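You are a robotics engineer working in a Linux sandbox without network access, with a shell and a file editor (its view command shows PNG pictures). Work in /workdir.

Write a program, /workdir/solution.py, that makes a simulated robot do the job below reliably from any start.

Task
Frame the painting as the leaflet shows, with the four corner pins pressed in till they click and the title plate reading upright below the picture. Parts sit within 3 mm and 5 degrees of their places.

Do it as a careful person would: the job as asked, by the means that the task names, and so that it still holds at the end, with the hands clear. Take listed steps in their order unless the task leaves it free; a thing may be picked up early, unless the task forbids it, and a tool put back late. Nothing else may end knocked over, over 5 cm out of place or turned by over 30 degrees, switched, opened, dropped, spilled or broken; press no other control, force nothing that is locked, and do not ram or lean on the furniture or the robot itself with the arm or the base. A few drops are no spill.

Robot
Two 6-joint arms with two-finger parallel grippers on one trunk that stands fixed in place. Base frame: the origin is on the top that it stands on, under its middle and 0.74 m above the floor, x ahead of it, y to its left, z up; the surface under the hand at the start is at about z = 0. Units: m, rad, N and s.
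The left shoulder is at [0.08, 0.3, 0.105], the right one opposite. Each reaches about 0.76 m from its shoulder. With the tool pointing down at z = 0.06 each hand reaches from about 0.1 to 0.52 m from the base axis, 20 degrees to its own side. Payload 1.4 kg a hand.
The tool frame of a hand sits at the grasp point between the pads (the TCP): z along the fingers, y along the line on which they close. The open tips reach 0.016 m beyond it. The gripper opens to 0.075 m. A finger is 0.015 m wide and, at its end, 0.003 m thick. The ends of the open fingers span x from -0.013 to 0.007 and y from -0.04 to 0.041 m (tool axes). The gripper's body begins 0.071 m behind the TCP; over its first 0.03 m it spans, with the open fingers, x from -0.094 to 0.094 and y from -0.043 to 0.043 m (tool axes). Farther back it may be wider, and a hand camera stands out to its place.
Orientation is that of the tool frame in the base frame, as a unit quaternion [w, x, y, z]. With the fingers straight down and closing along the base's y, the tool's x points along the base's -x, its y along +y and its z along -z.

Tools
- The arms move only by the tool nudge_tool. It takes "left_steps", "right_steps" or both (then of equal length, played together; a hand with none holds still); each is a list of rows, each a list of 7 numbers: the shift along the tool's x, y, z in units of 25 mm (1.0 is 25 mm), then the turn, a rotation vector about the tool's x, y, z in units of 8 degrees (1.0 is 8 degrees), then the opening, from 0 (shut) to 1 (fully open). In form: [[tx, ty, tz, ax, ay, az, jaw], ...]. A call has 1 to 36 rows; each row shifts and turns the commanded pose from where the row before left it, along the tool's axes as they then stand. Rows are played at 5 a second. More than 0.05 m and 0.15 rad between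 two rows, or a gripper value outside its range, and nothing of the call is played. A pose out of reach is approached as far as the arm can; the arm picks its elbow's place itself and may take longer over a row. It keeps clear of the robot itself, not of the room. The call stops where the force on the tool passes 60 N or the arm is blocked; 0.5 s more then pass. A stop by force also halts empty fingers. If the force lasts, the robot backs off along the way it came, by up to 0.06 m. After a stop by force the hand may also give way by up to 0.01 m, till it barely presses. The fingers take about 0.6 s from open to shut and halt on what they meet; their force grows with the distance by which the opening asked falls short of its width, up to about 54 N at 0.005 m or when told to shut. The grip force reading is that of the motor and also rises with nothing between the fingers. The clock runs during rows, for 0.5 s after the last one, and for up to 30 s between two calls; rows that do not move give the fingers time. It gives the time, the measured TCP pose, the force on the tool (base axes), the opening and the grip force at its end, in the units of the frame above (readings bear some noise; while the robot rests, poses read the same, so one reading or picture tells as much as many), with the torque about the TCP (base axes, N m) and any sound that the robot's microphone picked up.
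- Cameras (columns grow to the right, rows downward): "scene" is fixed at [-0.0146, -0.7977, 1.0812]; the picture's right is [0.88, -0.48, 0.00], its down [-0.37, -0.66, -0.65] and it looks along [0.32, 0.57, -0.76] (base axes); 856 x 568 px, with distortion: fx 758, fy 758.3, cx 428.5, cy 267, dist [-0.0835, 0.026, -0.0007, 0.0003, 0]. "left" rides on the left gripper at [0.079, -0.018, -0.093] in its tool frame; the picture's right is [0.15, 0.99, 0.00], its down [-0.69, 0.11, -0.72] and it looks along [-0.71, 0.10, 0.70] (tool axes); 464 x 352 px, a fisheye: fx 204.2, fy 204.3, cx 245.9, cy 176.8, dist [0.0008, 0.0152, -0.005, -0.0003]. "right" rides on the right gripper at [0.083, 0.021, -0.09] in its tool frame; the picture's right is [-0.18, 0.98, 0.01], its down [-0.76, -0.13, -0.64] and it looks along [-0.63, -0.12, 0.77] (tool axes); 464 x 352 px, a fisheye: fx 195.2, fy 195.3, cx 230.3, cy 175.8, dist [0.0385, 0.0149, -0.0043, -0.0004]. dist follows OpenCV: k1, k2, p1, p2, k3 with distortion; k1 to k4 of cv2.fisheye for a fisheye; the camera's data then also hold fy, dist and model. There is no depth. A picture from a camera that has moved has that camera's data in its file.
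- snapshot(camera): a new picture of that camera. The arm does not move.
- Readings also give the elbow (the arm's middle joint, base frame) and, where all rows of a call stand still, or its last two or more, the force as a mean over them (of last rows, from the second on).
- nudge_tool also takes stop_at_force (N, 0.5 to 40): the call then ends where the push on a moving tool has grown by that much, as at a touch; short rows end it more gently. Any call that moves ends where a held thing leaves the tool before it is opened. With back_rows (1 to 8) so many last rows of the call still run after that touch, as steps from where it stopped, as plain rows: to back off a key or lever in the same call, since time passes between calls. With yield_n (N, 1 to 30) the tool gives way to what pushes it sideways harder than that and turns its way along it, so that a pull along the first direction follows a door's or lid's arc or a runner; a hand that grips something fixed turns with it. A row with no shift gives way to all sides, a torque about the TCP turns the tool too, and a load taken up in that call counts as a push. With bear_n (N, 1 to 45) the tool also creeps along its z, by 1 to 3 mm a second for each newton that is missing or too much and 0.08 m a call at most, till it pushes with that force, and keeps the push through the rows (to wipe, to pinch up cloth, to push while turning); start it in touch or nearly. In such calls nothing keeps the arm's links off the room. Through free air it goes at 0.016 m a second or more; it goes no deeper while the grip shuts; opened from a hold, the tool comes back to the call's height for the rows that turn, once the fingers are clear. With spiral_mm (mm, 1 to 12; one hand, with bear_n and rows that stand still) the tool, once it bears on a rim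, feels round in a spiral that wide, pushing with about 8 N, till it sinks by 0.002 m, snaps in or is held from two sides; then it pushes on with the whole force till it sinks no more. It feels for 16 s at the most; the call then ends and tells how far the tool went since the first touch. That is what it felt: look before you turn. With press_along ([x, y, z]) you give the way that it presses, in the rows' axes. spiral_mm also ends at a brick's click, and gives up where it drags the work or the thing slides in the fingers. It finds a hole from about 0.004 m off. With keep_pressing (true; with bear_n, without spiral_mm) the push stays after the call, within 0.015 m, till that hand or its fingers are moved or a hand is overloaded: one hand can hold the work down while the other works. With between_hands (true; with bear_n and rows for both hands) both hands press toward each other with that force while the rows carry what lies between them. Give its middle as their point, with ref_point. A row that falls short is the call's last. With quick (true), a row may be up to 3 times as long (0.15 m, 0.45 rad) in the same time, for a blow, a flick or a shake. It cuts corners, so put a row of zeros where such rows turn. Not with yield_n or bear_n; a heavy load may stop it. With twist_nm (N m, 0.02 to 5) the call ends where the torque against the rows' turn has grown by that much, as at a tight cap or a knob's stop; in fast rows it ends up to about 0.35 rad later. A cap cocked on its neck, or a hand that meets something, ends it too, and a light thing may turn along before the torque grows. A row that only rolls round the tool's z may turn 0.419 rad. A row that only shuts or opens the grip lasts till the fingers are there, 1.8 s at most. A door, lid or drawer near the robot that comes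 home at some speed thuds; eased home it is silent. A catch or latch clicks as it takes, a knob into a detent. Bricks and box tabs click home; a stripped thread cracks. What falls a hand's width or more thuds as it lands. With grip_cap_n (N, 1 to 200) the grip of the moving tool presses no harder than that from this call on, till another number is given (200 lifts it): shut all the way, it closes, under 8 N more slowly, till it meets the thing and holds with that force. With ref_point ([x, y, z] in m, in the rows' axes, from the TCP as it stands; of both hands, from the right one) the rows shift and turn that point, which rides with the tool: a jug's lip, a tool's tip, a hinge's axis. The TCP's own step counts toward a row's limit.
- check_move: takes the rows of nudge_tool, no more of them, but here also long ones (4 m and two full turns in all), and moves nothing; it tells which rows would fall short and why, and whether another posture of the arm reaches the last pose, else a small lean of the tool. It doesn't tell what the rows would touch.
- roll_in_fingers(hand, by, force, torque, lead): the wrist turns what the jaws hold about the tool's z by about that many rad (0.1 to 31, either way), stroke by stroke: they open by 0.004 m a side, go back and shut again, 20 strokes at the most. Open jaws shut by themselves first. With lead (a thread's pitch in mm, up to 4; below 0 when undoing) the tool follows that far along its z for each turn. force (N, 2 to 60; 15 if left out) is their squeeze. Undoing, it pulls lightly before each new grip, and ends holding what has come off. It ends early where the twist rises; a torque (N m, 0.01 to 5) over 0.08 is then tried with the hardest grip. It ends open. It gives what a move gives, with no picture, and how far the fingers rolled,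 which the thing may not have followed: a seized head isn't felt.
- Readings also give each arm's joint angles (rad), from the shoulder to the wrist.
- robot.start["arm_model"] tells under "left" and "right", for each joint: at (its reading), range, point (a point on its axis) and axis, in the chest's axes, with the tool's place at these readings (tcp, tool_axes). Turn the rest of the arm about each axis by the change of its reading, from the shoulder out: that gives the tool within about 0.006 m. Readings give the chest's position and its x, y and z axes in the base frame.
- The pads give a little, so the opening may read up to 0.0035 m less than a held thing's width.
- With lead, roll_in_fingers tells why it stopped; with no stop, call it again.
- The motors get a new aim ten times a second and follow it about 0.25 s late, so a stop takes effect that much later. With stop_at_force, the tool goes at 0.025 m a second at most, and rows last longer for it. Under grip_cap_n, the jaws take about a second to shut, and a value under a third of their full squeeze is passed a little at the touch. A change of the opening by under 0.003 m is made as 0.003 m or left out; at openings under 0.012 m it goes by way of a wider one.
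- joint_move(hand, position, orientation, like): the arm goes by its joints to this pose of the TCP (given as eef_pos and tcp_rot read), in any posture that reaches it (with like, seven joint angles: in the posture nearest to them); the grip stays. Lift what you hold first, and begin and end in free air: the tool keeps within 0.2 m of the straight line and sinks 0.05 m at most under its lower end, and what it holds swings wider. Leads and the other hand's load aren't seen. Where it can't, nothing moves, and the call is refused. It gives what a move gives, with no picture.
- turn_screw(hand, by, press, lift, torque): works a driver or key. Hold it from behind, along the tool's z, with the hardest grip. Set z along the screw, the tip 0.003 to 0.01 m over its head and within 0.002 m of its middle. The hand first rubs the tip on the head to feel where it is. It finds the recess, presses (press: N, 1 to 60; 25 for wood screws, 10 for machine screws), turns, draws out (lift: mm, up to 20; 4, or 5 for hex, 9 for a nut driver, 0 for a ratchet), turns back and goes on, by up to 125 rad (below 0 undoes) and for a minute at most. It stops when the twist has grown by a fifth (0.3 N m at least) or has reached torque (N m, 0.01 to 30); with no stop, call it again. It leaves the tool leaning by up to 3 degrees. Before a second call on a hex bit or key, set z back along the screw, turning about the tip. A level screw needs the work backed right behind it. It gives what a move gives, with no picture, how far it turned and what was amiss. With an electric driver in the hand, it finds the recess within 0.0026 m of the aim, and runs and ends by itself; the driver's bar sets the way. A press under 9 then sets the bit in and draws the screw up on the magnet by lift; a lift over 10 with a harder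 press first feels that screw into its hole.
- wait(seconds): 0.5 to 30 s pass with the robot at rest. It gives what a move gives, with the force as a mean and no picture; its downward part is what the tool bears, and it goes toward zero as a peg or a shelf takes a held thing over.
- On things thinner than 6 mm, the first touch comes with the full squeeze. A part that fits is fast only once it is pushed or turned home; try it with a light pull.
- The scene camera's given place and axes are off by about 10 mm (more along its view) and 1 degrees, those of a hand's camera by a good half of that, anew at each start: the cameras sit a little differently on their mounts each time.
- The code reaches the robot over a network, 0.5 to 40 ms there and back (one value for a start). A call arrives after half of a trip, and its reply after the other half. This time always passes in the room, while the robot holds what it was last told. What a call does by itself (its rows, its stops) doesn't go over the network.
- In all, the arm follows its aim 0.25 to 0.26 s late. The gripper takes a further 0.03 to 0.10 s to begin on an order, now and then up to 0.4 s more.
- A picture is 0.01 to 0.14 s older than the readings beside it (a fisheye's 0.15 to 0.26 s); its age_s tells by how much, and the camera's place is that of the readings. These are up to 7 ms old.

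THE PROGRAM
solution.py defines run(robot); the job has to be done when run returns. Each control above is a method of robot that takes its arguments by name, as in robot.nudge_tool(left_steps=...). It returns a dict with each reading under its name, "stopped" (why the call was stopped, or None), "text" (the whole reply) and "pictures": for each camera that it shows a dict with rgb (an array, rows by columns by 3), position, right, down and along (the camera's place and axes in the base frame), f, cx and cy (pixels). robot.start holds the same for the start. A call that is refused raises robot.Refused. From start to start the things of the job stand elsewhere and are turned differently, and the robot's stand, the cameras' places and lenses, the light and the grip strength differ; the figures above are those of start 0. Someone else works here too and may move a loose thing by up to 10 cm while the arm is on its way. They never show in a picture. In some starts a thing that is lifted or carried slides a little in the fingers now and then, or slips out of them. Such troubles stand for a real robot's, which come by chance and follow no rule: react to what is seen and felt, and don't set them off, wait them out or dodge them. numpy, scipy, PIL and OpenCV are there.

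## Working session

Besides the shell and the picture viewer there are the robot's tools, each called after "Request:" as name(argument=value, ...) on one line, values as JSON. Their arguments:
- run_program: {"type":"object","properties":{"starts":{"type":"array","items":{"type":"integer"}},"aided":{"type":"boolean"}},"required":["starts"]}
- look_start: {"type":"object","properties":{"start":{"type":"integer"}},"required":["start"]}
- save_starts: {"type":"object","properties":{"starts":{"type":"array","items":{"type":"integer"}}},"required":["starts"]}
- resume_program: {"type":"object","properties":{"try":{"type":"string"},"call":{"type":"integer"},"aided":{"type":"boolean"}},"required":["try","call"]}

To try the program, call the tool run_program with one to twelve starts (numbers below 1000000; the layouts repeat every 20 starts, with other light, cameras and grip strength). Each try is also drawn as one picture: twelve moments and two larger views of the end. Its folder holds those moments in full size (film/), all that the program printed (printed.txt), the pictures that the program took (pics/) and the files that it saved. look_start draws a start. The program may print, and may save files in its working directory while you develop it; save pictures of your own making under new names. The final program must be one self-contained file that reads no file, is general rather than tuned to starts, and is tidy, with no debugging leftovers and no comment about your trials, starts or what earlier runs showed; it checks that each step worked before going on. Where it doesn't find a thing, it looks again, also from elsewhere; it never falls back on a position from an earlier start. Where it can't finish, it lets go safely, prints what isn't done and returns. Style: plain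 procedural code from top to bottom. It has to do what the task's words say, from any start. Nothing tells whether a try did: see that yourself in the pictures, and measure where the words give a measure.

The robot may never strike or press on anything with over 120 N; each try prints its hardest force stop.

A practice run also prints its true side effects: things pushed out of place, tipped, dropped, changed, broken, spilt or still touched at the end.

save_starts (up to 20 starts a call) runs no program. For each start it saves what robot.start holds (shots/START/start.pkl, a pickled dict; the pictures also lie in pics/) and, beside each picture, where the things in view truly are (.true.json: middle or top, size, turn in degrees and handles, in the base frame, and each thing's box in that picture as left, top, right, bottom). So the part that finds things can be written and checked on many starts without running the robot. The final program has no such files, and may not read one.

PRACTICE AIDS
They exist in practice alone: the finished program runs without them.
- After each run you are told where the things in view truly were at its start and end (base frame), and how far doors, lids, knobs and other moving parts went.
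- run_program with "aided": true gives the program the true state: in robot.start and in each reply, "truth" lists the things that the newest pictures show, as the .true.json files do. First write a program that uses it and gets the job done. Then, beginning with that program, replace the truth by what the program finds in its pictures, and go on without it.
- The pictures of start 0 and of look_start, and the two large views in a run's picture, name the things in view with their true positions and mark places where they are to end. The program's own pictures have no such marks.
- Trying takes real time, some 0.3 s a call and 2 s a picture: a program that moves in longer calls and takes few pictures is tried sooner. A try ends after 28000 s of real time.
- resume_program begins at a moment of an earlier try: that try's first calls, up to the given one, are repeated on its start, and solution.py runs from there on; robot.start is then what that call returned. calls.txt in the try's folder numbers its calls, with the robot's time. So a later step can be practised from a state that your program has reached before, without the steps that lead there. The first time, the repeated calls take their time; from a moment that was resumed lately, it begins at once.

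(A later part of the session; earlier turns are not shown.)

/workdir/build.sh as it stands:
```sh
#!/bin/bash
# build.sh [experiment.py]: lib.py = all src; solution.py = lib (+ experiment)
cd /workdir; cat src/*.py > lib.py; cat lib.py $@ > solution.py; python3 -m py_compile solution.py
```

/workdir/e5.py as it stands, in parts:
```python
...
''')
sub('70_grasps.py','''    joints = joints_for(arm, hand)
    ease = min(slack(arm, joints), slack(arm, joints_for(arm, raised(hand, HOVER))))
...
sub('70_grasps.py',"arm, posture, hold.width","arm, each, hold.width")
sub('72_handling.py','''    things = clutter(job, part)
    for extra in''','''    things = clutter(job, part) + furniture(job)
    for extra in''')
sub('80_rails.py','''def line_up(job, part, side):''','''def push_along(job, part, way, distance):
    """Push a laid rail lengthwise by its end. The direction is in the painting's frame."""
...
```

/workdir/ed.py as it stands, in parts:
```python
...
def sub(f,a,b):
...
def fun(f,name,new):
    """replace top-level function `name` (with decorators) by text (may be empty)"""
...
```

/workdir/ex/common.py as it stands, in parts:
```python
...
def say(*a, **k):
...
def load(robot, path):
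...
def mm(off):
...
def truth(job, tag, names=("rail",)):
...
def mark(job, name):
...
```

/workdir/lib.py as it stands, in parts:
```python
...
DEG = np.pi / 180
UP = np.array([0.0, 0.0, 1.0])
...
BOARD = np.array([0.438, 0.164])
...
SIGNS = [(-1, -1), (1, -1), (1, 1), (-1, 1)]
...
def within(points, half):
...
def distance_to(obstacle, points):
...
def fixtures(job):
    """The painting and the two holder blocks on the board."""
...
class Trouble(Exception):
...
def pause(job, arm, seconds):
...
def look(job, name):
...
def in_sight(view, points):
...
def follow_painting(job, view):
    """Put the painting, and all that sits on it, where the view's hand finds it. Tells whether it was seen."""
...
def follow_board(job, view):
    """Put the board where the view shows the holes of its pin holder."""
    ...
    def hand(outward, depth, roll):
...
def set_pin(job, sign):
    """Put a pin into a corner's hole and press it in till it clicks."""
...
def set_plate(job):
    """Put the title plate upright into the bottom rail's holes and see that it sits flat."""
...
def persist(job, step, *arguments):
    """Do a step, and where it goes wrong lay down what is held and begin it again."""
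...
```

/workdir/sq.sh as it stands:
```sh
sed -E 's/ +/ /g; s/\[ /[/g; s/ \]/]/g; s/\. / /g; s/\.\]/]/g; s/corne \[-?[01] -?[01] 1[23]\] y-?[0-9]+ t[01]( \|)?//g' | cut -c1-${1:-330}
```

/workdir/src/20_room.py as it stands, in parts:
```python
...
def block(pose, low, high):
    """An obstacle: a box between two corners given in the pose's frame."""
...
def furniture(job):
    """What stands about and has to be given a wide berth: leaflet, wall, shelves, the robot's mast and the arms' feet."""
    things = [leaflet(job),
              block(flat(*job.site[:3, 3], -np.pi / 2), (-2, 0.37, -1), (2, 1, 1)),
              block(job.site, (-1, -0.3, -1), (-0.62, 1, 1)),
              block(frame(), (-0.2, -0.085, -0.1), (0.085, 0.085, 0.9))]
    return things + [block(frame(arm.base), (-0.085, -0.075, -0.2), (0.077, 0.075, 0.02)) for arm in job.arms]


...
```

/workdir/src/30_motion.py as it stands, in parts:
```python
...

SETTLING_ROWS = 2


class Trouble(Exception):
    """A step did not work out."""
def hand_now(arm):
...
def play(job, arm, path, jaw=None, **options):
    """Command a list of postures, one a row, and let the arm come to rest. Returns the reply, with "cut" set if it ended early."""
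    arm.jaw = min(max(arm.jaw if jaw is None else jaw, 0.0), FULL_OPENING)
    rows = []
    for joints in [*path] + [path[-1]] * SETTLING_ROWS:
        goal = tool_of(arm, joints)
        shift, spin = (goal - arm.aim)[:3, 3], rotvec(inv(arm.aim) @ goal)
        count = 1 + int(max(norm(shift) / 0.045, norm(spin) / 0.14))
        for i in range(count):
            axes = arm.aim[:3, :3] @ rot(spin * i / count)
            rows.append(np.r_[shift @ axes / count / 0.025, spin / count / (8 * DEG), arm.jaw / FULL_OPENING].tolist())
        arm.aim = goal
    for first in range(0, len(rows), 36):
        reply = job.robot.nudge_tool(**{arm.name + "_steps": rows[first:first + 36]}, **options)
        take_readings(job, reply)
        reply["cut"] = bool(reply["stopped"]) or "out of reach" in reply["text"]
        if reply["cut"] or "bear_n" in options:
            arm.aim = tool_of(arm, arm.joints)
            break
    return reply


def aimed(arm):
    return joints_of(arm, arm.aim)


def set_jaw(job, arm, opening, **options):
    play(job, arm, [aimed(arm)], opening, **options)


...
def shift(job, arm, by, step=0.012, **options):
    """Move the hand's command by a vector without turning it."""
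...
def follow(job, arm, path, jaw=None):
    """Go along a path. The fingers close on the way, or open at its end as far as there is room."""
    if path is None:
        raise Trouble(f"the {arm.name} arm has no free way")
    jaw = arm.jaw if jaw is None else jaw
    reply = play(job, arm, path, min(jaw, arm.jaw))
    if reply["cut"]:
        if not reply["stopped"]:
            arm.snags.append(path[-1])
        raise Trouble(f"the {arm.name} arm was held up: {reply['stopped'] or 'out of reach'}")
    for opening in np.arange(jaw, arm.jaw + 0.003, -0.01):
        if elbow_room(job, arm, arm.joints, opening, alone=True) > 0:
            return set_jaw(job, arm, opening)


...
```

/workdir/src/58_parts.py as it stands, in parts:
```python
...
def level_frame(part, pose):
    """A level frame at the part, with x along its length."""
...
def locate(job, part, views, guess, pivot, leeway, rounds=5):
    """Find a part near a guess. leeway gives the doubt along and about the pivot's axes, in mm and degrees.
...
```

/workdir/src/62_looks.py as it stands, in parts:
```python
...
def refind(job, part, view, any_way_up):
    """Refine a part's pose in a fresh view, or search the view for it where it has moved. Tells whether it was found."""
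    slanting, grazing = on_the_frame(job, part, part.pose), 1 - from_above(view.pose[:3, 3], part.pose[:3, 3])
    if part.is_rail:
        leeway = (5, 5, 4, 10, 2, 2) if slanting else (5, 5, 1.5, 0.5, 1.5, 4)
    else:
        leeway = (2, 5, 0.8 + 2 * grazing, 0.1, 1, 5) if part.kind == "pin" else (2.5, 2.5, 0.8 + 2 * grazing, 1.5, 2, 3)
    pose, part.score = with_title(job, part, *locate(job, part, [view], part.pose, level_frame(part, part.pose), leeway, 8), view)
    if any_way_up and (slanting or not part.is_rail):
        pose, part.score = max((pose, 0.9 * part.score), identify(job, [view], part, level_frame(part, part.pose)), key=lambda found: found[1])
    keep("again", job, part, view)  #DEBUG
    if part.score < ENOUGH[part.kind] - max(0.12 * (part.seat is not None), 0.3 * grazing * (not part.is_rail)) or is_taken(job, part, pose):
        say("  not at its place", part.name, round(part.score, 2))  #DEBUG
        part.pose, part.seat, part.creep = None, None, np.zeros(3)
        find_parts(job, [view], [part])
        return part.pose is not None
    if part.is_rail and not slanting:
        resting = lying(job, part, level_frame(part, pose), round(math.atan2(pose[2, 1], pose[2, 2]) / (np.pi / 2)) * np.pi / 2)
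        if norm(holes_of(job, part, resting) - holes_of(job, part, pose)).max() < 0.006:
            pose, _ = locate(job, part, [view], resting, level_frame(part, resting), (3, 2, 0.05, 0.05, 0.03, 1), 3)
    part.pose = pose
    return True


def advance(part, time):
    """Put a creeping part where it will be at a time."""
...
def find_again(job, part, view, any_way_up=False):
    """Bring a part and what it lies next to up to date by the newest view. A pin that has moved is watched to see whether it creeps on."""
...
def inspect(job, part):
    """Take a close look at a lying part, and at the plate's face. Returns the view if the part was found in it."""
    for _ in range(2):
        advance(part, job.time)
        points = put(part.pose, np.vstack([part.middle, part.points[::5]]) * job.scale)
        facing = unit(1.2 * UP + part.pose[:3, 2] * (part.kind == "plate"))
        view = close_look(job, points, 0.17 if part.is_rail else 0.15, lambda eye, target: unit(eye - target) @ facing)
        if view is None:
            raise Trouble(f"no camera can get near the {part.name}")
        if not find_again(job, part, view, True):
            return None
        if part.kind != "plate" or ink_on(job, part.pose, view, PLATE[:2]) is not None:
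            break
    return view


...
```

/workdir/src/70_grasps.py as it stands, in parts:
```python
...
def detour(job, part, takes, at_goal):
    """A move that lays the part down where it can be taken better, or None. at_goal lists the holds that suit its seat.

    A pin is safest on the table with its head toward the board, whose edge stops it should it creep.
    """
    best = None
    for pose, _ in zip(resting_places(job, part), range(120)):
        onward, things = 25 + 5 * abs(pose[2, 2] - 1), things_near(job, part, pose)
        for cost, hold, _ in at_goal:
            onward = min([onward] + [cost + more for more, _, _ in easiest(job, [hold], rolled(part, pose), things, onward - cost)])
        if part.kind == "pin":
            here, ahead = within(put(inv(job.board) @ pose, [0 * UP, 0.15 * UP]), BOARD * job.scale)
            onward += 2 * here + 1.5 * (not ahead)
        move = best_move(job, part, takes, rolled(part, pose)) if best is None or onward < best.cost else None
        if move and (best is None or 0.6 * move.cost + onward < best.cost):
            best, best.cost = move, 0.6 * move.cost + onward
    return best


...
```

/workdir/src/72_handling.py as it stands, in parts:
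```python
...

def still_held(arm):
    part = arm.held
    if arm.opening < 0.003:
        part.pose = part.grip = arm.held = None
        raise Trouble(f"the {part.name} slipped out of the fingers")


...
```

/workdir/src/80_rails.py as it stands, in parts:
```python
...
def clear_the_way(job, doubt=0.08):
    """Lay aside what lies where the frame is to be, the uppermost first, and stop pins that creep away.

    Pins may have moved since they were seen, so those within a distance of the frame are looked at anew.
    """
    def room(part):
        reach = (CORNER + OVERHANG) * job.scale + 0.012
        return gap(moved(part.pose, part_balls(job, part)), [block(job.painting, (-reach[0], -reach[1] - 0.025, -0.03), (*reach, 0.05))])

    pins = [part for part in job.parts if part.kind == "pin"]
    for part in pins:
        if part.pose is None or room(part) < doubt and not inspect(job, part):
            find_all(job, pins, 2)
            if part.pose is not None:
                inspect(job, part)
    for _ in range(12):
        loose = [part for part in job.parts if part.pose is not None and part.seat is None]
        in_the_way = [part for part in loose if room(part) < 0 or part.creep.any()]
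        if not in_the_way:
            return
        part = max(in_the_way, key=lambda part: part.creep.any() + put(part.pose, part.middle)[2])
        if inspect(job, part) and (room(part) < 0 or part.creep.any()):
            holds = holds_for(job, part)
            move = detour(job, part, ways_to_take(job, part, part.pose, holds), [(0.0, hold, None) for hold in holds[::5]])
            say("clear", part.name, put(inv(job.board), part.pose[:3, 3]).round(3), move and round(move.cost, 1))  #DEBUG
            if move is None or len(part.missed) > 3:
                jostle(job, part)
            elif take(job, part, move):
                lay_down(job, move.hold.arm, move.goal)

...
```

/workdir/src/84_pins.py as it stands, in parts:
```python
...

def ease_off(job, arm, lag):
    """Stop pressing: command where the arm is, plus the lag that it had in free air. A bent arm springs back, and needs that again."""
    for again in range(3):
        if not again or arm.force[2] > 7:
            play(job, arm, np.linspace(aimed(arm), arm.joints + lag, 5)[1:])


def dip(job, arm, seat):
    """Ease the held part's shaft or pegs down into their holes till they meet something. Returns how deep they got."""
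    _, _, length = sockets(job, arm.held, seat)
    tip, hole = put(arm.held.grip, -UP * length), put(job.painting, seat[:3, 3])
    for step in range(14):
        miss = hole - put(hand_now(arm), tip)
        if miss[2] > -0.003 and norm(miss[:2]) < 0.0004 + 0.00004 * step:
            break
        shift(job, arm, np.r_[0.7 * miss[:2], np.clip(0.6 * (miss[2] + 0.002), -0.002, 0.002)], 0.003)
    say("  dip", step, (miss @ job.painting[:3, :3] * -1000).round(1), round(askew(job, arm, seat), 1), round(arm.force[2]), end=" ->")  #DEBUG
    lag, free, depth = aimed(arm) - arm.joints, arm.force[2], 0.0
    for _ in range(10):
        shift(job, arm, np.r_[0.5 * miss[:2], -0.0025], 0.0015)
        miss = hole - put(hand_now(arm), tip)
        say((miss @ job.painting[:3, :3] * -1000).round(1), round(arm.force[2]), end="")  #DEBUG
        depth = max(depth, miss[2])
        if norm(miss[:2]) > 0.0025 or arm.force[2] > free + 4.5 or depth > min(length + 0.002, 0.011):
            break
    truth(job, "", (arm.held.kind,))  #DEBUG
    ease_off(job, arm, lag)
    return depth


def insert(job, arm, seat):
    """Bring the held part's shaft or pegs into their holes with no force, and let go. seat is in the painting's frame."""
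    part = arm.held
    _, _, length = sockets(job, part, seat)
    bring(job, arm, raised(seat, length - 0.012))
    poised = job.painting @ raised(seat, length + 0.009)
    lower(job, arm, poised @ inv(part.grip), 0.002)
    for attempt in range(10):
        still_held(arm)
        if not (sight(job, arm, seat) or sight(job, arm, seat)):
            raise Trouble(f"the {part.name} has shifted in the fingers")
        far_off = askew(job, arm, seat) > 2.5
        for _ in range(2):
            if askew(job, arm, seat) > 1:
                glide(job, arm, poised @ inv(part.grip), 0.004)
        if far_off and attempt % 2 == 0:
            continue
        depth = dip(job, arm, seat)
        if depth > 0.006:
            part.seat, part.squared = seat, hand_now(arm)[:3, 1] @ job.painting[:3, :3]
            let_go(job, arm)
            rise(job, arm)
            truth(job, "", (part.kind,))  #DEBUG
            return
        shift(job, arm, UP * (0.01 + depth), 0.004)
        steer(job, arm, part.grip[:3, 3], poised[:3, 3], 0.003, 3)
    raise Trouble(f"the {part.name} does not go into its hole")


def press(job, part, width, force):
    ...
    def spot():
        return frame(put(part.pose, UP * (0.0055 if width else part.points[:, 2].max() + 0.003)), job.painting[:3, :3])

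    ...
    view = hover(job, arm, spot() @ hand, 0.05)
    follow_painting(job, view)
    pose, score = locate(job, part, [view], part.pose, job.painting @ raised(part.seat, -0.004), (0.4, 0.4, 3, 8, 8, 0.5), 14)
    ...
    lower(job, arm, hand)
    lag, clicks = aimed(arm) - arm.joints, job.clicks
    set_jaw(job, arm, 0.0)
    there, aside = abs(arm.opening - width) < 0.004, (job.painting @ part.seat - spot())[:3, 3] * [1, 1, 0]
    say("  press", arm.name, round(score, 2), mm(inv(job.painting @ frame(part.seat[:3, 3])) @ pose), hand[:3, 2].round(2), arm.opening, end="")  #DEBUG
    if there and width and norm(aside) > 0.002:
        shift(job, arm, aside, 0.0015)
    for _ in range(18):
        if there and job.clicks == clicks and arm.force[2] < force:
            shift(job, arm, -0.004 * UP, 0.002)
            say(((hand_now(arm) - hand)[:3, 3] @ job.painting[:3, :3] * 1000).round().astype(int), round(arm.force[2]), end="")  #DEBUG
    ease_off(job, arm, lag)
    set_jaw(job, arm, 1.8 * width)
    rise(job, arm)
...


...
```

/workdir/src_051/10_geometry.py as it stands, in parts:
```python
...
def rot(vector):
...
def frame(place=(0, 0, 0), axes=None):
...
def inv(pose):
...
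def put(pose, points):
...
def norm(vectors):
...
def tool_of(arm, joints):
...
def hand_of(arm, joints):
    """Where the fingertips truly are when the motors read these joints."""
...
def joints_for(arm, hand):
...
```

```bash
cd /workdir && cp -r src src_055 && cat ed.py && cat > e1.py <<'EOF'
from ed import *
P="src/84_pins.py"
fun(P,"ease_off",'''def sink(job, arm, point, target, step, depth, force):
    """Lower a point of the hand onto a target, till a pin clicks or up to a depth below it or a force. Returns the depth reached.

    What holds the hand up would bend the soft wrist and drag the work aside, so each joint is braced against it.
    While the push is light, the hand also circles a little to slip off edges.
    """
    start, lag, clicks = hand_now(arm), aimed(arm) - arm.joints, job.clicks
    lifts = np.array([put(hand_of(arm, arm.joints + turned) - start, point)[2] for turned in 1e-4 * np.eye(6)]) / 1e-4
    brace = lifts / STIFFNESS / (lifts @ (lifts / STIFFNESS))
    first = miss = target - put(start, point)
    way, held_up, growth, reached = first * [1, 1, 0], 0.0, 0.0, first[2]
    for _ in range(20):
        way[2] -= step
        circle = [0.002 * rot(UP * angle * DEG)[:, 0] for angle in range(0, 361, 45)] * (growth > 0.5 * step and arm.force[2] < 12)
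        braced = max(0.0, held_up + 0.5 * growth - 0.001)
        path = [joints_for(arm, frame(way + aside + braced * UP) @ start) + lag - braced * brace for aside in [0, *circle, 0]]
        cut = play(job, arm, [(aimed(arm) + path[0]) / 2] + path[1:])["cut"]
        miss = target - put(hand_now(arm), point)
        growth = first[2] - miss[2] - way[2] - held_up
        held_up, reached = held_up + growth, max(reached, miss[2])
        way[:2] += 0.5 * miss[:2] * (arm.force[2] < 12)
        say("o" * bool(circle), (miss @ job.painting[:3, :3] * -1000).round(1), round(arm.force[2]), end="", sep="")  #DEBUG
        if cut or job.clicks > clicks or reached > depth or arm.force[2] > force or norm(miss[:2]) > 0.004 + 0.0002 * arm.force[2]:
            break
    for again in range(3):
        if not again or arm.force[2] > 7:
            play(job, arm, np.linspace(aimed(arm), arm.joints + lag, 5)[1:])
    return reached
''')
s=open(P).read()
a=s.index("    lag, free, depth = aimed(arm)"); b=s.index("def insert(")
s=s[:a]+'''    depth = sink(job, arm, tip, hole, 0.002, min(length + 0.002, 0.012), arm.force[2] + 7)
    truth(job, "", (arm.held.kind,))  #DEBUG
    return depth


'''+s[b:]
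a=s.index("    lag, clicks = aimed(arm) - arm.joints, job.clicks\n    set_jaw"); b=s.index("    set_jaw(job, arm, 1.8 * width)")
s=s[:a]+'''    set_jaw(job, arm, 0.0)
    say("  press", arm.name, round(score, 2), mm(inv(job.painting @ frame(part.seat[:3, 3])) @ pose), hand[:3, 2].round(2), arm.opening, end="")  #DEBUG
    if abs(arm.opening - width) < 0.004:
        aside = (job.painting @ part.seat - spot())[:3, 3] * [1, 1, 0]
        if width and norm(aside) > 0.002:
            shift(job, arm, aside, 0.0015)
        sink(job, arm, np.zeros(3), hand_now(arm)[:3, 3], 0.0035, 0.04, force)
    else:
        part.missed.append(width)
'''+s[b:]
open(P,"w").write(s)
sub(P,"UP * (0.0055 if width else","UP * (0.0045 - 0.002 * (len(part.missed) % 3) if width else")
sub("src/30_motion.py","SETTLING_ROWS = 2\n","SETTLING_ROWS = 2\nSTIFFNESS = np.array([400, 400, 300, 13, 13, 13])  # N m / rad, of the joints\n")
sub("src/30_motion.py",'''        if not reply["stopped"]:
            arm.snags.append(path[-1])
        raise Trouble(f"the {arm.name} arm was held up: {reply['stopped'] or 'out of reach'}")
''','''        arm.snags.append(path[-1])
        play(job, arm, path[np.argmin(norm(path - arm.joints))::-1][1:] or path[:1])
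        raise Trouble(f"the {arm.name} arm was held up: {reply['stopped'] or 'out of reach'}")
    # Rows are relative, so the tracked command would drift from the robot's if the readings did not pull it back.
    arm.aim = tool_of(arm, 0.7 * path[-1] + 0.3 * arm.joints)
''')
sub("src/20_room.py",'''              block(frame(), (-0.2, -0.085''','''              block(frame(), (-1, -2, -1), (-0.11, 2, 1)),
              block(frame(), (-0.2, -0.085''')
sub("src/20_room.py","leaflet, wall, shelves","leaflet, walls, shelves")
L="src/62_looks.py"
sub(L,'''        if view is None:
            raise Trouble(f"no camera can get near the {part.name}")
        if not find_again(job, part, view, True):''','''        if view is None or not find_again(job, part, view, True):''')
EOF
python3 e1.py; sed -n 1,58p src/10_geometry.py | grep -A3 "def put"; cat src/60_survey.py | sed -n 1,150p
```

```text
import re
def sub(f,a,b):
    f='src/'+f; s=open(f).read(); assert s.count(a)==1,(f,a,s.count(a)); open(f,'w').write(s.replace(a,b))
def fun(f,name,new):
    """replace top-level function `name` (with decorators) by text (may be empty)"""
    f='src/'+f; s=open(f).read()
    m=re.search(r'^(@\w+\n)?def '+name+r'\(.*?(?=^\S|\Z)',s,re.S|re.M); assert m,(f,name)
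    end=m.end(); tail='\n\n' if end<len(s) else ''
    open(f,'w').write(s[:m.start()]+(new.strip('\n')+'\n'+tail if new else '')+s[end:])
def put(pose, points):
    return np.asarray(points, float) @ pose[:3, :3].T + pose[:3, 3]




# ---------------------------------------------------------------- finding the parts

MAP_CELL = 0.003
NEAR = [(0.17, -0.14), (0.2, 0.08), (0.38, 0.1), (0.38, -0.12), (0.28, 0.0)]
FAR = [(0.1, 0.12), (0.3, 0.24), (0.52, 0.18), (0.62, -0.05), (0.6, -0.3), (0.45, -0.42), (0.15, -0.3)]
ENOUGH = dict(long=0.52, short=0.52, plate=0.55, pin=0.66)


def look_round(job, arms, patches):
    """Views from above of patches of ground, each on the arm's own side of the board."""
    views = []
    for arm in arms:
        park(job, other(job, arm))
        for x, y in patches:
            patch = put(job.board, grid((0.14, 0.14), 0.028).reshape(-1, 3) + (-arm.side * x, y, 0.0))
            covered = sum((view_quality(view, patch) for view in views), job.dice.uniform(size=len(patch)))
            view = go_and_look(job, arm, np.vstack([patch.mean(0), patch[np.argsort(covered)[:50]]]), 0.25, height=0.09)
            views += [view] if view else []
    return views


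def view_quality(view, points):
    """How closely and how squarely a view shows the ground at these points."""
    clear = sample(blur(cv2.erode(view.clear, np.ones((9, 9)), borderValue=0), 2), pixels(view, points))
    return clear * (view.pose[2, 3] - points[..., 2]) / norm(points - view.pose[:3, 3]) ** 2


def behind(view, obstacle, points):
    into, half = obstacle
    return hidden(put(into, view.pose[:3, 3]), put(into, points).reshape(-1, 3), np.array([[-half, half]])).reshape(points.shape[:-1])


def colour_map(job, views, places):
    """The colours that the views show at places given in the painting's frame."""
    points = put(job.board, places)
    total, weights = 0.0, 0.01
    for view in views:
        weight = (view_quality(view, points) * ~behind(view, leaflet(job), points))[..., None] ** 3
        total, weights = total + weight * sample(blur(view.log, 0.7), pixels(view, points)), weights + weight
    return np.float32(total / weights)


def rail_likeness(job, colours, places):
    """Rails are warmer in colour than the table and the canvas, and darker than the board and the mount."""
    on_board, local = within(places, BOARD * job.scale + 0.002), put(inv(job.painting) @ job.board, places)
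    on_painting, on_canvas = within(local, MOUNT * job.scale + 0.003), within(local, CANVAS * job.scale - 0.003)
    warm, light = warmth(colours), colours[..., 1]
    dark = (cv2.morphologyEx(light, cv2.MORPH_CLOSE, np.ones((31, 31))) - light) / 0.6 + warm / 0.3
    dark[on_painting] -= np.percentile(dark[on_painting & ~on_canvas], 40)
    return np.where(on_board & ~on_canvas, dark, (warm - np.median(warm[~on_board & (light > 2)])) / 0.2) * (light > 2)


def sightings(job, colours, places, part, count):
    """The level frames at which a colour map most looks like the part."""
    likeness = np.tanh(np.maximum(rail_likeness(job, colours, places) if part.is_rail else brass(colours) / 0.3, 0))
    half = part.points.max(0)[:2] * job.scale
    angles = np.arange(0, 180, dict(pin=180, plate=10).get(part.kind, 3)) * DEG
    responses = []
    for angle in angles:
        over = np.abs(put(turn(z=-angle), grid([half[0] + 0.02] * 2, MAP_CELL))[..., :2]) - half
        inner, ring, ends = over.max(-1) < 0, (over.max(-1) > 0.003) & (over.max(-1) < 0.013), 1 + 3 * (over[..., 0] > -0.015)
        responses.append(cv2.filter2D(likeness, -1, inner * ends / (inner * ends).sum() - ring * ends / (ring * ends).sum()))
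    best, angle = np.max(responses, axis=0), angles[np.argmax(responses, axis=0)]
    found = []
    while len(found) < count and best.max() > 0.1:
        peak = np.unravel_index(best.argmax(), best.shape)
        level = flat(*places[peak], angle[peak])
        best[within(put(inv(level), places), half * 1.2 + 0.004)] = 0
        if not is_taken(job, part, job.board @ level):
            found.append(job.board @ level)
    return found


def grounded(job, part, pose):
    """The pose moved up or down till the part touches the table, the board, the painting or the frame. A pin rests on its head."""
    rails = [block(rail.pose, *box * job.scale) for rail in job.parts if rail.is_rail and rail.done for box in rail.boxes]
    inside = [(put(into @ pose, part.points * job.scale), half) for into, half in floors(job) + fixtures(job)[:2] + rails
              if part.kind != "pin" or within(put(into @ pose, part.middle), half[:2])]
    return raised(pose, max((half[2] - points[within(points, half[:2] - 0.002), 2]).max(initial=-1) for points, half in inside))


def lying(job, part, level, roll):
    """The part's pose when it lies along a level frame, rolled by an angle; a pin is tipped toward its head by it."""
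    tipped = (turn(y=np.pi / 2 + roll) if part.kind == "pin" else turn(x=roll)) @ frame(-part.middle * job.scale)
    pitches = np.array(dict(pin=[], plate=[5, 15, 25]).get(part.kind, [0.5, 1, 1.5, 2.5, 3.5, 5]))
    poses = [grounded(job, part, level @ turn(y=pitch * DEG) @ tipped) for pitch in np.r_[0, pitches, -pitches]]
    return min(poses, key=lambda pose: put(pose, part.middle * job.scale)[2])


def on_the_frame(job, part, pose):
    """Whether a rail at this pose would lie on the long rails, where it can come to rest at any slant."""
    return (part.kind == "short" and any(rail.done for rail in job.parts)
            and within(put(inv(job.painting), pose[:3, 3]), CORNER + OVERHANG))


def best_views(job, views, part, pose):
    """The two views that show a part best."""
    points = put(pose, part.points * job.scale)
    worth = [(view_quality(view, points) * ~behind(view, fixtures(job)[-1], points)).mean() * in_sight(view, points).mean() for view in views]
    return [views[i] for i in np.argsort(worth)[:-3:-1] if worth[i] > 0.5 * max(worth)]


def identify(job, views, part, level):
    """Try the ways in which the part could lie at a level frame. Returns the best pose and its score."""
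    if part.kind == "pin":
        ways, leeway = [(yaw, 0, 1.0) for yaw in range(0, 360, 45)] + [(0, 90, 0.85)], (4, 4, 1, 0.1, 1.5, 20)
    elif part.kind == "plate":
        ways, leeway = [(0, roll, 1.0 - 0.1 * (roll % 90 > 0)) for roll in (0, 54, -54, 90, -90, 180)], (4, 4, 1, 2, 3, 6)
    elif on_the_frame(job, part, level):
        ways, leeway = [(0, roll, 1.0 - abs(roll) / 900) for roll in (0, 30, -30, 90, -90, 180)], (6, 4, 4, 10, 2, 2)
    else:
        ways, leeway = [(0, roll, 1.0 if roll == 0 else 0.8) for roll in (0, 90, -90, 180)], (6, 4, 2, 1, 1, 2)
    best = None, 0.0
    for yaw, roll, trust in ways:
        guess = lying(job, part, level @ turn(z=yaw * DEG), roll * DEG)
        fits = [with_title(job, part, *locate(job, part, [view], guess, level_frame(part, guess), leeway, 6), view)
                for view in best_views(job, views, part, guess)]
        score = trust * np.mean([score for _, score in fits] or [0])
        if score > best[1]:
            best = fits[0][0], score
    return best


def same_place(job, part, pose, known):
    """Whether a part at this pose would mostly be where a known part is."""
    mine, theirs = moved(pose, part_balls(job, part)), moved(known.pose, part_balls(job, known))
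    return (cdist(mine[:, :2], theirs[:, :2]) < theirs[:, 3] + 0.004 * (part.is_rail or not known.is_rail)).any(1) @ mine[:, 3] > 0.4 * mine[:, 3].sum()


def is_taken(job, part, pose):
    """Whether another part is known to be at this place; small parts can lie on the frame."""
    others = [known for known in job.parts if known is not part and known.pose is not None]
    return any(same_place(job, part, pose, known) for known in others if part.is_rail or not (known.is_rail and known.done))


def find_parts(job, views, parts):
    """Give those of the parts whose place is not known the best fitting places in the views."""
    places = grid((0.64, 0.49), MAP_CELL) + (0.16, -0.07, 0)
    colours = colour_map(job, views, places) if views else None
    for kinds, count in ((("long", "short"), 6), (("plate",), 3), (("pin",), 10)):
        options = []
        for kind in kinds:
            for part in [part for part in parts if part.kind == kind and part.pose is None and views][:1]:
                options += [identify(job, views, part, level) + (kind,) for level in sightings(job, colours, places, part, count)]
        for pose, score, kind in sorted(options, key=lambda option: -option[1]):
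            for part in [part for part in parts if part.kind == kind and part.pose is None][:1]:
                if score > ENOUGH[kind] and not is_taken(job, part, pose):
                    part.pose, part.score = pose, scoreTraceback (most recent call last):
  File "/workdir/e1.py", line 3, in <module>
    fun(P,"ease_off",'''def sink(job, arm, point, target, step, depth, force):
    ~~~^^^^^^^^^^^^^^^^^^^^^^^^^^^^^^^^^^^^^^^^^^^^^^^^^^^^^^^^^^^^^^^^^^^^^^^
        """Lower a point of the hand onto a target, till a pin clicks or up to a depth below it or a force. Returns the depth reached.
        ^^^^^^^^^^^^^^^^^^^^^^^^^^^^^^^^^^^^^^^^^^^^^^^^^^^^^^^^^^^^^^^^^^^^^^^^^^^^^^^^^^^^^^^^^^^^^^^^^^^^^^^^^^^^^^^^^^^^^^^^^^^^^^
    ...<25 lines>...
        return reached
        ^^^^^^^^^^^^^^
    ''')
    ^^^^
  File "/workdir/ed.py", line 6, in fun
    f='src/'+f; s=open(f).read()
                  ~~~~^^^
FileNotFoundError: [Errno 2] No such file or directory: 'src/src/84_pins.py'
```

```bash
cd /workdir && sed -i "s#f='src/'+f;#f='src/'+f.replace('src/','');#" ed.py && python3 e1.py && cat > e2.py <<'EOF'
from ed import *
L="62_looks.py"
sub(L,'''    if any_way_up and (slanting or not part.is_rail):''','''    if part.kind == "pin" and part.score < 0.75:
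        guesses = [frame(part.pose[:3, 2] * [along, along, 0]) @ part.pose for along in (-0.012, 0, 0.008, 0.016, 0.024, 0.032)]
        pose, part.score = max((locate(job, part, [view], guess, level_frame(part, guess), (4, *leeway[1:]), 8) for guess in guesses), key=lambda found: found[1])
    if any_way_up and (slanting or not part.is_rail):''')
fun(L,"find_again",'''def off_the_board(job, part):
    return not within(put(inv(job.board), part.pose[:3, 3]), BOARD * job.scale)


def find_again(job, part, view, thoroughly=False):
    """Bring a part and what it lies next to up to date by the newest view. A pin is watched to see whether it creeps."""
    if distance_to(fixtures(job)[0], part.pose[:3, 3]) < 0.06 and in_sight(view, put(job.painting, job.spots * job.scale)).sum() > 100:
        follow_painting(job, view)
    if distance_to(fixtures(job)[-1], part.pose[:3, 3]) < 0.08:
        follow_board(job, view)
    advance(part, job.time)
    expected = part.pose
    if not refind(job, part, view, thoroughly):
        return False
    if part.kind == "pin" and (part.creep.any() or norm((part.pose - expected)[:2, 3]) > 0.006 or thoroughly and off_the_board(job, part)):
        before, then = part.pose, job.time
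        pause(job, view.arm, 4)
        view = look(job, view.arm.name)
        advance(part, job.time)
        if not refind(job, part, view, False):
            return False
        way = (part.pose - before)[:3, 3] * [1, 1, 0]
        part.creep = way / (job.time - then) * (norm(way) > 0.0013)
        part.restless |= part.creep.any() and off_the_board(job, part)
        say("  creep", (way * 1000).round(1), round(job.time - then, 1))  #DEBUG
    return True
''')
sub("70_grasps.py","onward += 2 * here + 1.5 * (not ahead)","onward += (6 * (not here) if part.restless else 2 * here) + 1.5 * (not ahead)")
sub("70_grasps.py","whose edge stops it should it creep.","whose edge stops it should it creep; one that did goes on the board.")
R="80_rails.py"
sub(R,'''    pins = [part for part in job.parts if part.kind == "pin"]
    for part in pins:
        if part.pose is None or room(part) < doubt and''','''    def must_move(part):
        return room(part) < 0 or part.creep.any() and off_the_board(job, part)

    pins = [part for part in job.parts if part.kind == "pin"]
    for part in pins:
        if part.pose is None or (room(part) < doubt or part.restless) and''')
sub(R,"if room(part) < 0 or part.creep.any()]","if must_move(part)]")
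sub(R,"and (room(part) < 0 or part.creep.any()):","and must_move(part):")
sub(R,"key=lambda part: part.creep.any() + put","key=lambda part: part.restless + put")
EOF
python3 e2.py; grep -n "creep" src/58_parts.py; grep -n -A6 "def level_frame" src/*.py
```

```text
8:    part = SimpleNamespace(name=name, kind=kind, pose=None, grip=None, seat=None, done=False, tries=0, missed=[], creep=np.zeros(3), time=0.0)
src/58_parts.py:116:def level_frame(part, pose):
src/58_parts.py-117-    """A level frame at the part, with x along its length."""
src/58_parts.py-118-    along = length_axis(part, pose)
src/58_parts.py-119-    return flat(*put(pose, part.middle), math.atan2(along[1], along[0]))
src/58_parts.py-120-
src/58_parts.py-121-
src/58_parts.py-122-def locate(job, part, views, guess, pivot, leeway, rounds=5):
```

```bash
cd /workdir && python3 - <<'EOF'
from ed import *
sub("58_parts.py","pose=None, grip=None, seat=None, done=False, tries=0, missed=[], creep=np.zeros(3), time=0.0)","pose=None, grip=None, seat=None, done=False,\n                           tries=0, missed=[], creep=np.zeros(3), time=0.0, restless=False)")
EOF
cat >> ex/common.py <<'EOF'
_renew3 = renew
def renew(job):
    for p in job.parts: p.restless = getattr(p, "restless", False)
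    return _renew3(job)
EOF
cat > ex/p7.py <<'EOF'
CALL = 543
def main(robot):
    job, _ = load(robot, "/workdir/runs/054_start28/m543.pkl"); renew(job)
    set_pin(job, sorted(SIGNS)[1]); mark(job, "pin")
    set_pin(job, sorted(SIGNS)[2]); mark(job, "pin")
    set_plate(job); mark(job, "plate")
EOF
./build.sh ex/common.py ex/p7.py
```

```text
(no output)
```

Request:
resume_program(try="054_start28", call=543, aided=true)

```text
start 28: the program ran to its end; ended at 1246 s after 59 calls; force stops 0; side effects: frame pin1 is still touched; picture: runs/056_start28/film.png
truly, at the start (base frame, m): drilled frame rail middle [0.438, 0.261, 0.007], turned 166.0 degrees; long frame rail middle [0.42, 0.204, 0.007], turned 174.0 degrees; short frame rail middle [0.379, -0.212, 0.007], turned 174.0 degrees; short frame rail middle [0.404, -0.303, 0.007], turned -177.0 degrees; title plate middle [0.505, 0.346, 0.006], turned 128.0 degrees; corner pin middle [0.282, -0.404, 0.006], turned 31.0 degrees; corner pin middle [0.456, -0.176, 0.006], turned 91.0 degrees; corner pin middle [0.207, -0.232, 0.003], turned 48.0 degrees; corner pin middle [0.421, -0.476, 0.003], turned -72.0 degrees; framing board middle [0.399, -0.009, 0.011], turned -96.0 degrees; mounted painting middle [0.399, -0.009, 0.005], turned -96.0 degrees; framing leaflet middle [0.661, -0.035, 0.119], turned -96.0 degrees
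truly, at the end (base frame, m): drilled frame rail middle [0.306, 0.013, 0.015], turned 82.0 degrees; long frame rail middle [0.495, -0.013, 0.015], turned 82.0 degrees; short frame rail middle [0.417, 0.123, 0.015], turned 172.0 degrees; short frame rail middle [0.384, -0.122, 0.015], turned 172.0 degrees; title plate middle [0.503, 0.348, 0.006], turned 128.0 degrees; corner pin middle [0.322, 0.135, 0.02], turned -140.0 degrees; corner pin middle [0.511, 0.109, 0.043], turned 139.0 degrees; corner pin middle [0.207, -0.232, 0.003], turned 48.0 degrees; corner pin middle [-0.113, -0.658, 0.003], turned -73.0 degrees; mounted painting middle [0.4, 0.0, 0.005], turned -98.0 degrees; framing board middle [0.398, -0.006, 0.011], turned -95.0 degrees; framing leaflet middle [0.661, -0.035, 0.119], turned -96.0 degrees
```

```bash
cd /workdir && cat runs/056_start28/out.txt | bash sq.sh 520
```

```text
 creep [-0 0 0] 4.4
plan corner pin [0.05 -0.208 -0.004] (5.8, False)
take corner pin left score 0.9 [-0.22 -1.34 0.22] [-0 0.05 -1.4] cost 5.8 [-0 0 -1]
 down [0.06 0.25 0.31] [-0.19 -0.09 -0.06] 1 opening 0.0142 0.0151 [-0.02 -0.13 -0.23] [-0.09 0.04 -0.06]
 in hand 0.83 [-0.77 0.03 -0.04] [0 0.07 -0.1] 0.0142
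 creep [5.7 7.7 -0] 4.6
plan corner pin [-0.24 -0.195 -0.002] (4.1, True)
 creep [5 6.8 -0] 4.0
take corner pin left score 0.86 [-16.48 -2.74 -11.75] [2.01 -0.09 -2.76] cost 4.1 [-0.35 -0.47 -0.81]
 down [-1.75 -0.32 0.49] [0.52 -1.42 0.28] 5 opening 0.0144 0.0151 [-2.56 0.95 0.15] [-0.01 -2.17 0.48]
 in hand 0.85 [-2.65 -0.09 -0.45] [-0.03 0.39 0.14] 0.0144
 view left True [[4.9, -4.4, -0.4]] [-8 -11 3] view right True [[0.3, 1.1, 0.2]] [20 -4 9] sight 0.76 [-0.76 -0.2 32.59] [-0.36 0.93 -0.2] change [0.12 0.26 -0.04] [0.03 -0.55 -0.05]
 dip 6 [-0.2 -0.5 1.6] 0.3 2 ->[0.9 -0.3 0.5]2Traceback (most recent call last):
 File "solution.py", line 2505, in run
 main(Counting(robot, globals().get("CALL", 0)))
 ~~~~^^^^^^^^^^^^^^^^^^^^^^^^^^^^^^^^^^^^^^^^^^^
 File "solution.py", line 2540, in main
 set_pin(job, sorted(SIGNS)[1]); mark(job, "pin")
 ~~~~~~~^^^^^^^^^^^^^^^^^^^^^^^
 File "solution.py", line 2320, in set_pin
 insert(job, arm, raised(goal, -0.009))
 ~~~~~~^^^^^^^^^^^^^^^^^^^^^^^^^^^^^^^^
 File "solution.py", line 2253, in insert
 depth = dip(job, arm, seat)
 File "solution.py", line 2231, in dip
 depth = sink(job, arm, tip, hole, 0.002, min(length + 0.002, 0.012), arm.force[2] + 7)
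 File "solution.py", line 2204, in sink
 circle = [0.002 * rot(UP * angle * DEG)[:, 0] for angle in range(0, 361, 45)] * (growth > 0.5 * step and arm.force[2] < 12)
 ~~~~~~~~~~~~~~~~~~~~~~~~~~~~~~~~~~~~~~~~~~~~~~~~~~~~~~~~~~~~~~~~~~~~~^~~~~~~~~~~~~~~~~~~~~~~~~~~~~~~~~~~~~~~~~~~~~
TypeError: can't multiply sequence by non-int of type 'numpy.bool'
```

```bash
cd /workdir && python3 - <<'EOF'
from ed import *
sub("84_pins.py","for angle in range(0, 361, 45)] * (growth > 0.5 * step and arm.force[2] < 12)","for angle in range(0, 361, 45) if growth > 0.6 * step and arm.force[2] < 12]")
sub("84_pins.py","[(aimed(arm) + path[0]) / 2] + path[1:]","[(aimed(arm) + path[0]) / 2] + path")
sub("84_pins.py","for aside in [0, *circle, 0]]","for aside in circle + [0]]")
EOF
./build.sh ex/common.py ex/p7.py
```

```text
(no output)
```

Request:
resume_program(try="054_start28", call=543, aided=true)

```text
start 28: the program ran to its end; ended at 1225 s after 47 calls; force stops 0; side effects: none; picture: runs/057_start28/film.png
truly, at the start (base frame, m): drilled frame rail middle [0.438, 0.261, 0.007], turned 166.0 degrees; long frame rail middle [0.42, 0.204, 0.007], turned 174.0 degrees; short frame rail middle [0.379, -0.212, 0.007], turned 174.0 degrees; short frame rail middle [0.404, -0.303, 0.007], turned -177.0 degrees; title plate middle [0.505, 0.346, 0.006], turned 128.0 degrees; corner pin middle [0.282, -0.404, 0.006], turned 31.0 degrees; corner pin middle [0.456, -0.176, 0.006], turned 91.0 degrees; corner pin middle [0.207, -0.232, 0.003], turned 48.0 degrees; corner pin middle [0.421, -0.476, 0.003], turned -72.0 degrees; framing board middle [0.399, -0.009, 0.011], turned -96.0 degrees; mounted painting middle [0.399, -0.009, 0.005], turned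 -96.0 degrees; framing leaflet middle [0.661, -0.035, 0.119], turned -96.0 degrees
truly, at the end (base frame, m): drilled frame rail middle [0.307, 0.013, 0.015], turned 82.0 degrees; long frame rail middle [0.496, -0.013, 0.015], turned 82.0 degrees; short frame rail middle [0.418, 0.122, 0.015], turned 172.0 degrees; short frame rail middle [0.384, -0.122, 0.015], turned 172.0 degrees; title plate middle [0.504, 0.348, 0.006], turned 128.0 degrees; corner pin middle [0.323, 0.135, 0.02], turned -141.0 degrees; corner pin middle [0.321, 0.305, 0.006], turned -44.0 degrees; corner pin middle [0.207, -0.232, 0.003], turned 48.0 degrees; corner pin middle [-0.113, -0.658, 0.003], turned -73.0 degrees; mounted painting middle [0.401, 0.0, 0.005], turned -98.0 degrees; framing board middle [0.398, -0.007, 0.011], turned -96.0 degrees
```

```bash
cd /workdir && cat runs/057_start28/out.txt | bash sq.sh 520 | tail -n +11
```

```text
 ! 589 {} stopped in row 8 (left hand): the held thing left the tool; the commanded pose is now the measured one
Traceback (most recent call last):
 File "solution.py", line 2505, in run
 main(Counting(robot, globals().get("CALL", 0)))
 ~~~~^^^^^^^^^^^^^^^^^^^^^^^^^^^^^^^^^^^^^^^^^^^
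 File "solution.py", line 2540, in main
 set_pin(job, sorted(SIGNS)[1]); mark(job, "pin")
 ~~~~~~~^^^^^^^^^^^^^^^^^^^^^^^
 File "solution.py", line 2320, in set_pin
 insert(job, arm, raised(goal, -0.009))
 ~~~~~~^^^^^^^^^^^^^^^^^^^^^^^^^^^^^^^^
 File "solution.py", line 2240, in insert
 bring(job, arm, raised(seat, length - 0.012))
 ~~~~~^^^^^^^^^^^^^^^^^^^^^^^^^^^^^^^^^^^^^^^^
 File "solution.py", line 1797, in bring
 view = hover(job, arm, planned)
 File "solution.py", line 1703, in hover
 travel(job, arm, joints_for(arm, raised(hand, HOVER)), jaw)
 ~~~~~~^^^^^^^^^^^^^^^^^^^^^^^^^^^^^^^^^^^^^^^^^^^^^^^^^^^^^
 File "solution.py", line 474, in travel
 follow(job, arm, find_way(job, arm, goal), jaw)
 ~~~~~~^^^^^^^^^^^^^^^^^^^^^^^^^^^^^^^^^^^^^^^^^
 File "solution.py", line 465, in follow
 raise Trouble(f"the {arm.name} arm was held up: {reply['stopped'] or 'out of reach'}")
<run_path>.Trouble: the left arm was held up: stopped in row 8 (left hand): the held thing left the tool; the commanded pose is now the measured one
```

```bash
cd /workdir && python3 - <<'EOF'
from ed import *
sub("30_motion.py",'''    if reply["cut"]:
        arm.snags''','''    if reply["cut"]:
        still_held(arm)
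        arm.snags''')
sub("30_motion.py",'''        reply["cut"] = bool(reply["stopped"]) or "out of reach" in reply["text"]
        if reply["cut"] or "bear_n" in options:
            arm.aim = tool_of(arm, arm.joints)
            break
    return reply
''','''        reply["cut"] = bool(reply["stopped"]) or "out of reach" in reply["text"]
        if reply["cut"]:
            arm.aim = tool_of(arm, arm.joints)
            arm.opening *= "left the tool" not in str(reply["stopped"])
            break
    return reply


def still_held(arm):
    part = arm.held
    if part is not None and arm.opening < 0.003:
        part.pose = part.grip = arm.held = None
        raise Trouble(f"the {part.name} slipped out of the fingers")
''')
fun("72_handling.py","still_held","")
EOF
grep -n "options" src/30_motion.py src/72* src/80* src/84* src/5* | grep "\*\*"; grep -n "grip_cap\|stop_at\|bear_n\|yield_n" src/*
cat > ex/p7.py <<'EOF'
CALL = 543
def main(robot):
    job, _ = load(robot, "/workdir/runs/054_start28/m543.pkl"); renew(job)
    persist(job, set_pin, sorted(SIGNS)[1])
    persist(job, set_pin, sorted(SIGNS)[2])
    persist(job, set_plate)
EOF
grep -h -B1 -A2 "left the tool" runs/05[1-7]*/out.txt | bash sq.sh 200 | head -20
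```

```text
src/30_motion.py:24:def play(job, arm, path, jaw=None, **options):
src/30_motion.py:37:        reply = job.robot.nudge_tool(**{arm.name + "_steps": rows[first:first + 36]}, **options)
src/30_motion.py:58:def set_jaw(job, arm, opening, **options):
src/30_motion.py:59:    play(job, arm, [aimed(arm)], opening, **options)
src/30_motion.py:74:def glide(job, arm, goal, step=0.012, **options):
src/30_motion.py:77:    return play(job, arm, [joints + lag for joints in line(arm, hand_now(arm), goal, step)], **options)
src/30_motion.py:80:def shift(job, arm, by, step=0.012, **options):
src/30_motion.py:83:    return play(job, arm, line(arm, start, frame(by) @ start, step), **options)
 opening 0.0148 0.0156 [-0.74 0.05 0.48] [-0.15 0.22 -0.18]
 ! 474 {} stopped in row 3 (left hand): the held thing left the tool; the commanded pose is now the measured one
TROUBLE the corner pin slipped out of the fingers
=== MARK build_frame call 476 t 1185.8 real 991 cpu 259
--
 opening 0.022 0.0228 [-0.58 -0.47 -0.15] [0.19 -0.22 -0.04]
 ! 79 {} stopped in row 10 (left hand): the held thing left the tool; the commanded pose is now the measured one
TROUBLE the long rail slipped out of the fingers
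=== MARK clear_the_way call 81 t 197.1 real 158 cpu 38
--
 seat corner pin 0.84 [-0.05 8.1 13.72] [-18.27 -2.16 0.01]
 ! 447 {} stopped in row 2 (left hand): the held thing left the tool; the commanded pose is now the measured one
 press left 0.86 [5.24 7.88 12.91] [-22.13 5.76 -29.2] [0 0 -1] 0.0 T paint [3 -2 -2] corne [3 6 26] y-37 t27
 seat corner pin 0.75 [-0.04 6.71 15.24] [-14.77 -0.01 -0.01]
--
 down [-2.2 -0.08 0.69] [0.56 -1.76 0.56] 5 opening 0.0145 0.0151 [-2.48 0.81 0.43] [0.29 -1.98 0.53]
 ! 589 {} stopped in row 8 (left hand): the held thing left the tool; the commanded pose is now the measured one
Traceback (most recent call last):
 File "solution.py", line 2505, in run
--
```

```bash
cd /workdir && sed -i 's/, \*\*options//g' src/30_motion.py ex/common.py && ./build.sh ex/common.py ex/p7.py
```

```text
(no output)
```

Request:
resume_program(try="054_start28", call=543, aided=true)

```text
start 28: the program ran to its end; ended at 2028 s after 358 calls; force stops 0; side effects: none; picture: runs/058_start28/film.png
truly, at the start (base frame, m): drilled frame rail middle [0.438, 0.261, 0.007], turned 166.0 degrees; long frame rail middle [0.42, 0.204, 0.007], turned 174.0 degrees; short frame rail middle [0.379, -0.212, 0.007], turned 174.0 degrees; short frame rail middle [0.404, -0.303, 0.007], turned -177.0 degrees; title plate middle [0.505, 0.346, 0.006], turned 128.0 degrees; corner pin middle [0.282, -0.404, 0.006], turned 31.0 degrees; corner pin middle [0.456, -0.176, 0.006], turned 91.0 degrees; corner pin middle [0.207, -0.232, 0.003], turned 48.0 degrees; corner pin middle [0.421, -0.476, 0.003], turned -72.0 degrees; framing board middle [0.399, -0.009, 0.011], turned -96.0 degrees; mounted painting middle [0.399, -0.009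, 0.005], turned -96.0 degrees; framing leaflet middle [0.661, -0.035, 0.119], turned -96.0 degrees
truly, at the end (base frame, m): drilled frame rail middle [0.258, 0.001, 0.015], turned 86.0 degrees; long frame rail middle [0.449, -0.013, 0.015], turned 86.0 degrees; short frame rail middle [0.362, 0.117, 0.015], turned 176.0 degrees; short frame rail middle [0.345, -0.129, 0.015], turned 176.0 degrees; title plate middle [0.431, 0.35, 0.006], turned 132.0 degrees; corner pin middle [0.423, 0.151, 0.015], turned 25.0 degrees; corner pin middle [0.458, 0.111, 0.018], turned -159.0 degrees; corner pin middle [-0.113, -0.658, 0.003], turned -73.0 degrees; framing leaflet middle [0.661, -0.035, 0.119], turned -96.0 degrees; mounted painting middle [0.354, -0.006, 0.005], turned -94.0 degrees; framing board middle [0.352, -0.011, 0.011], turned -91.0 degrees
```

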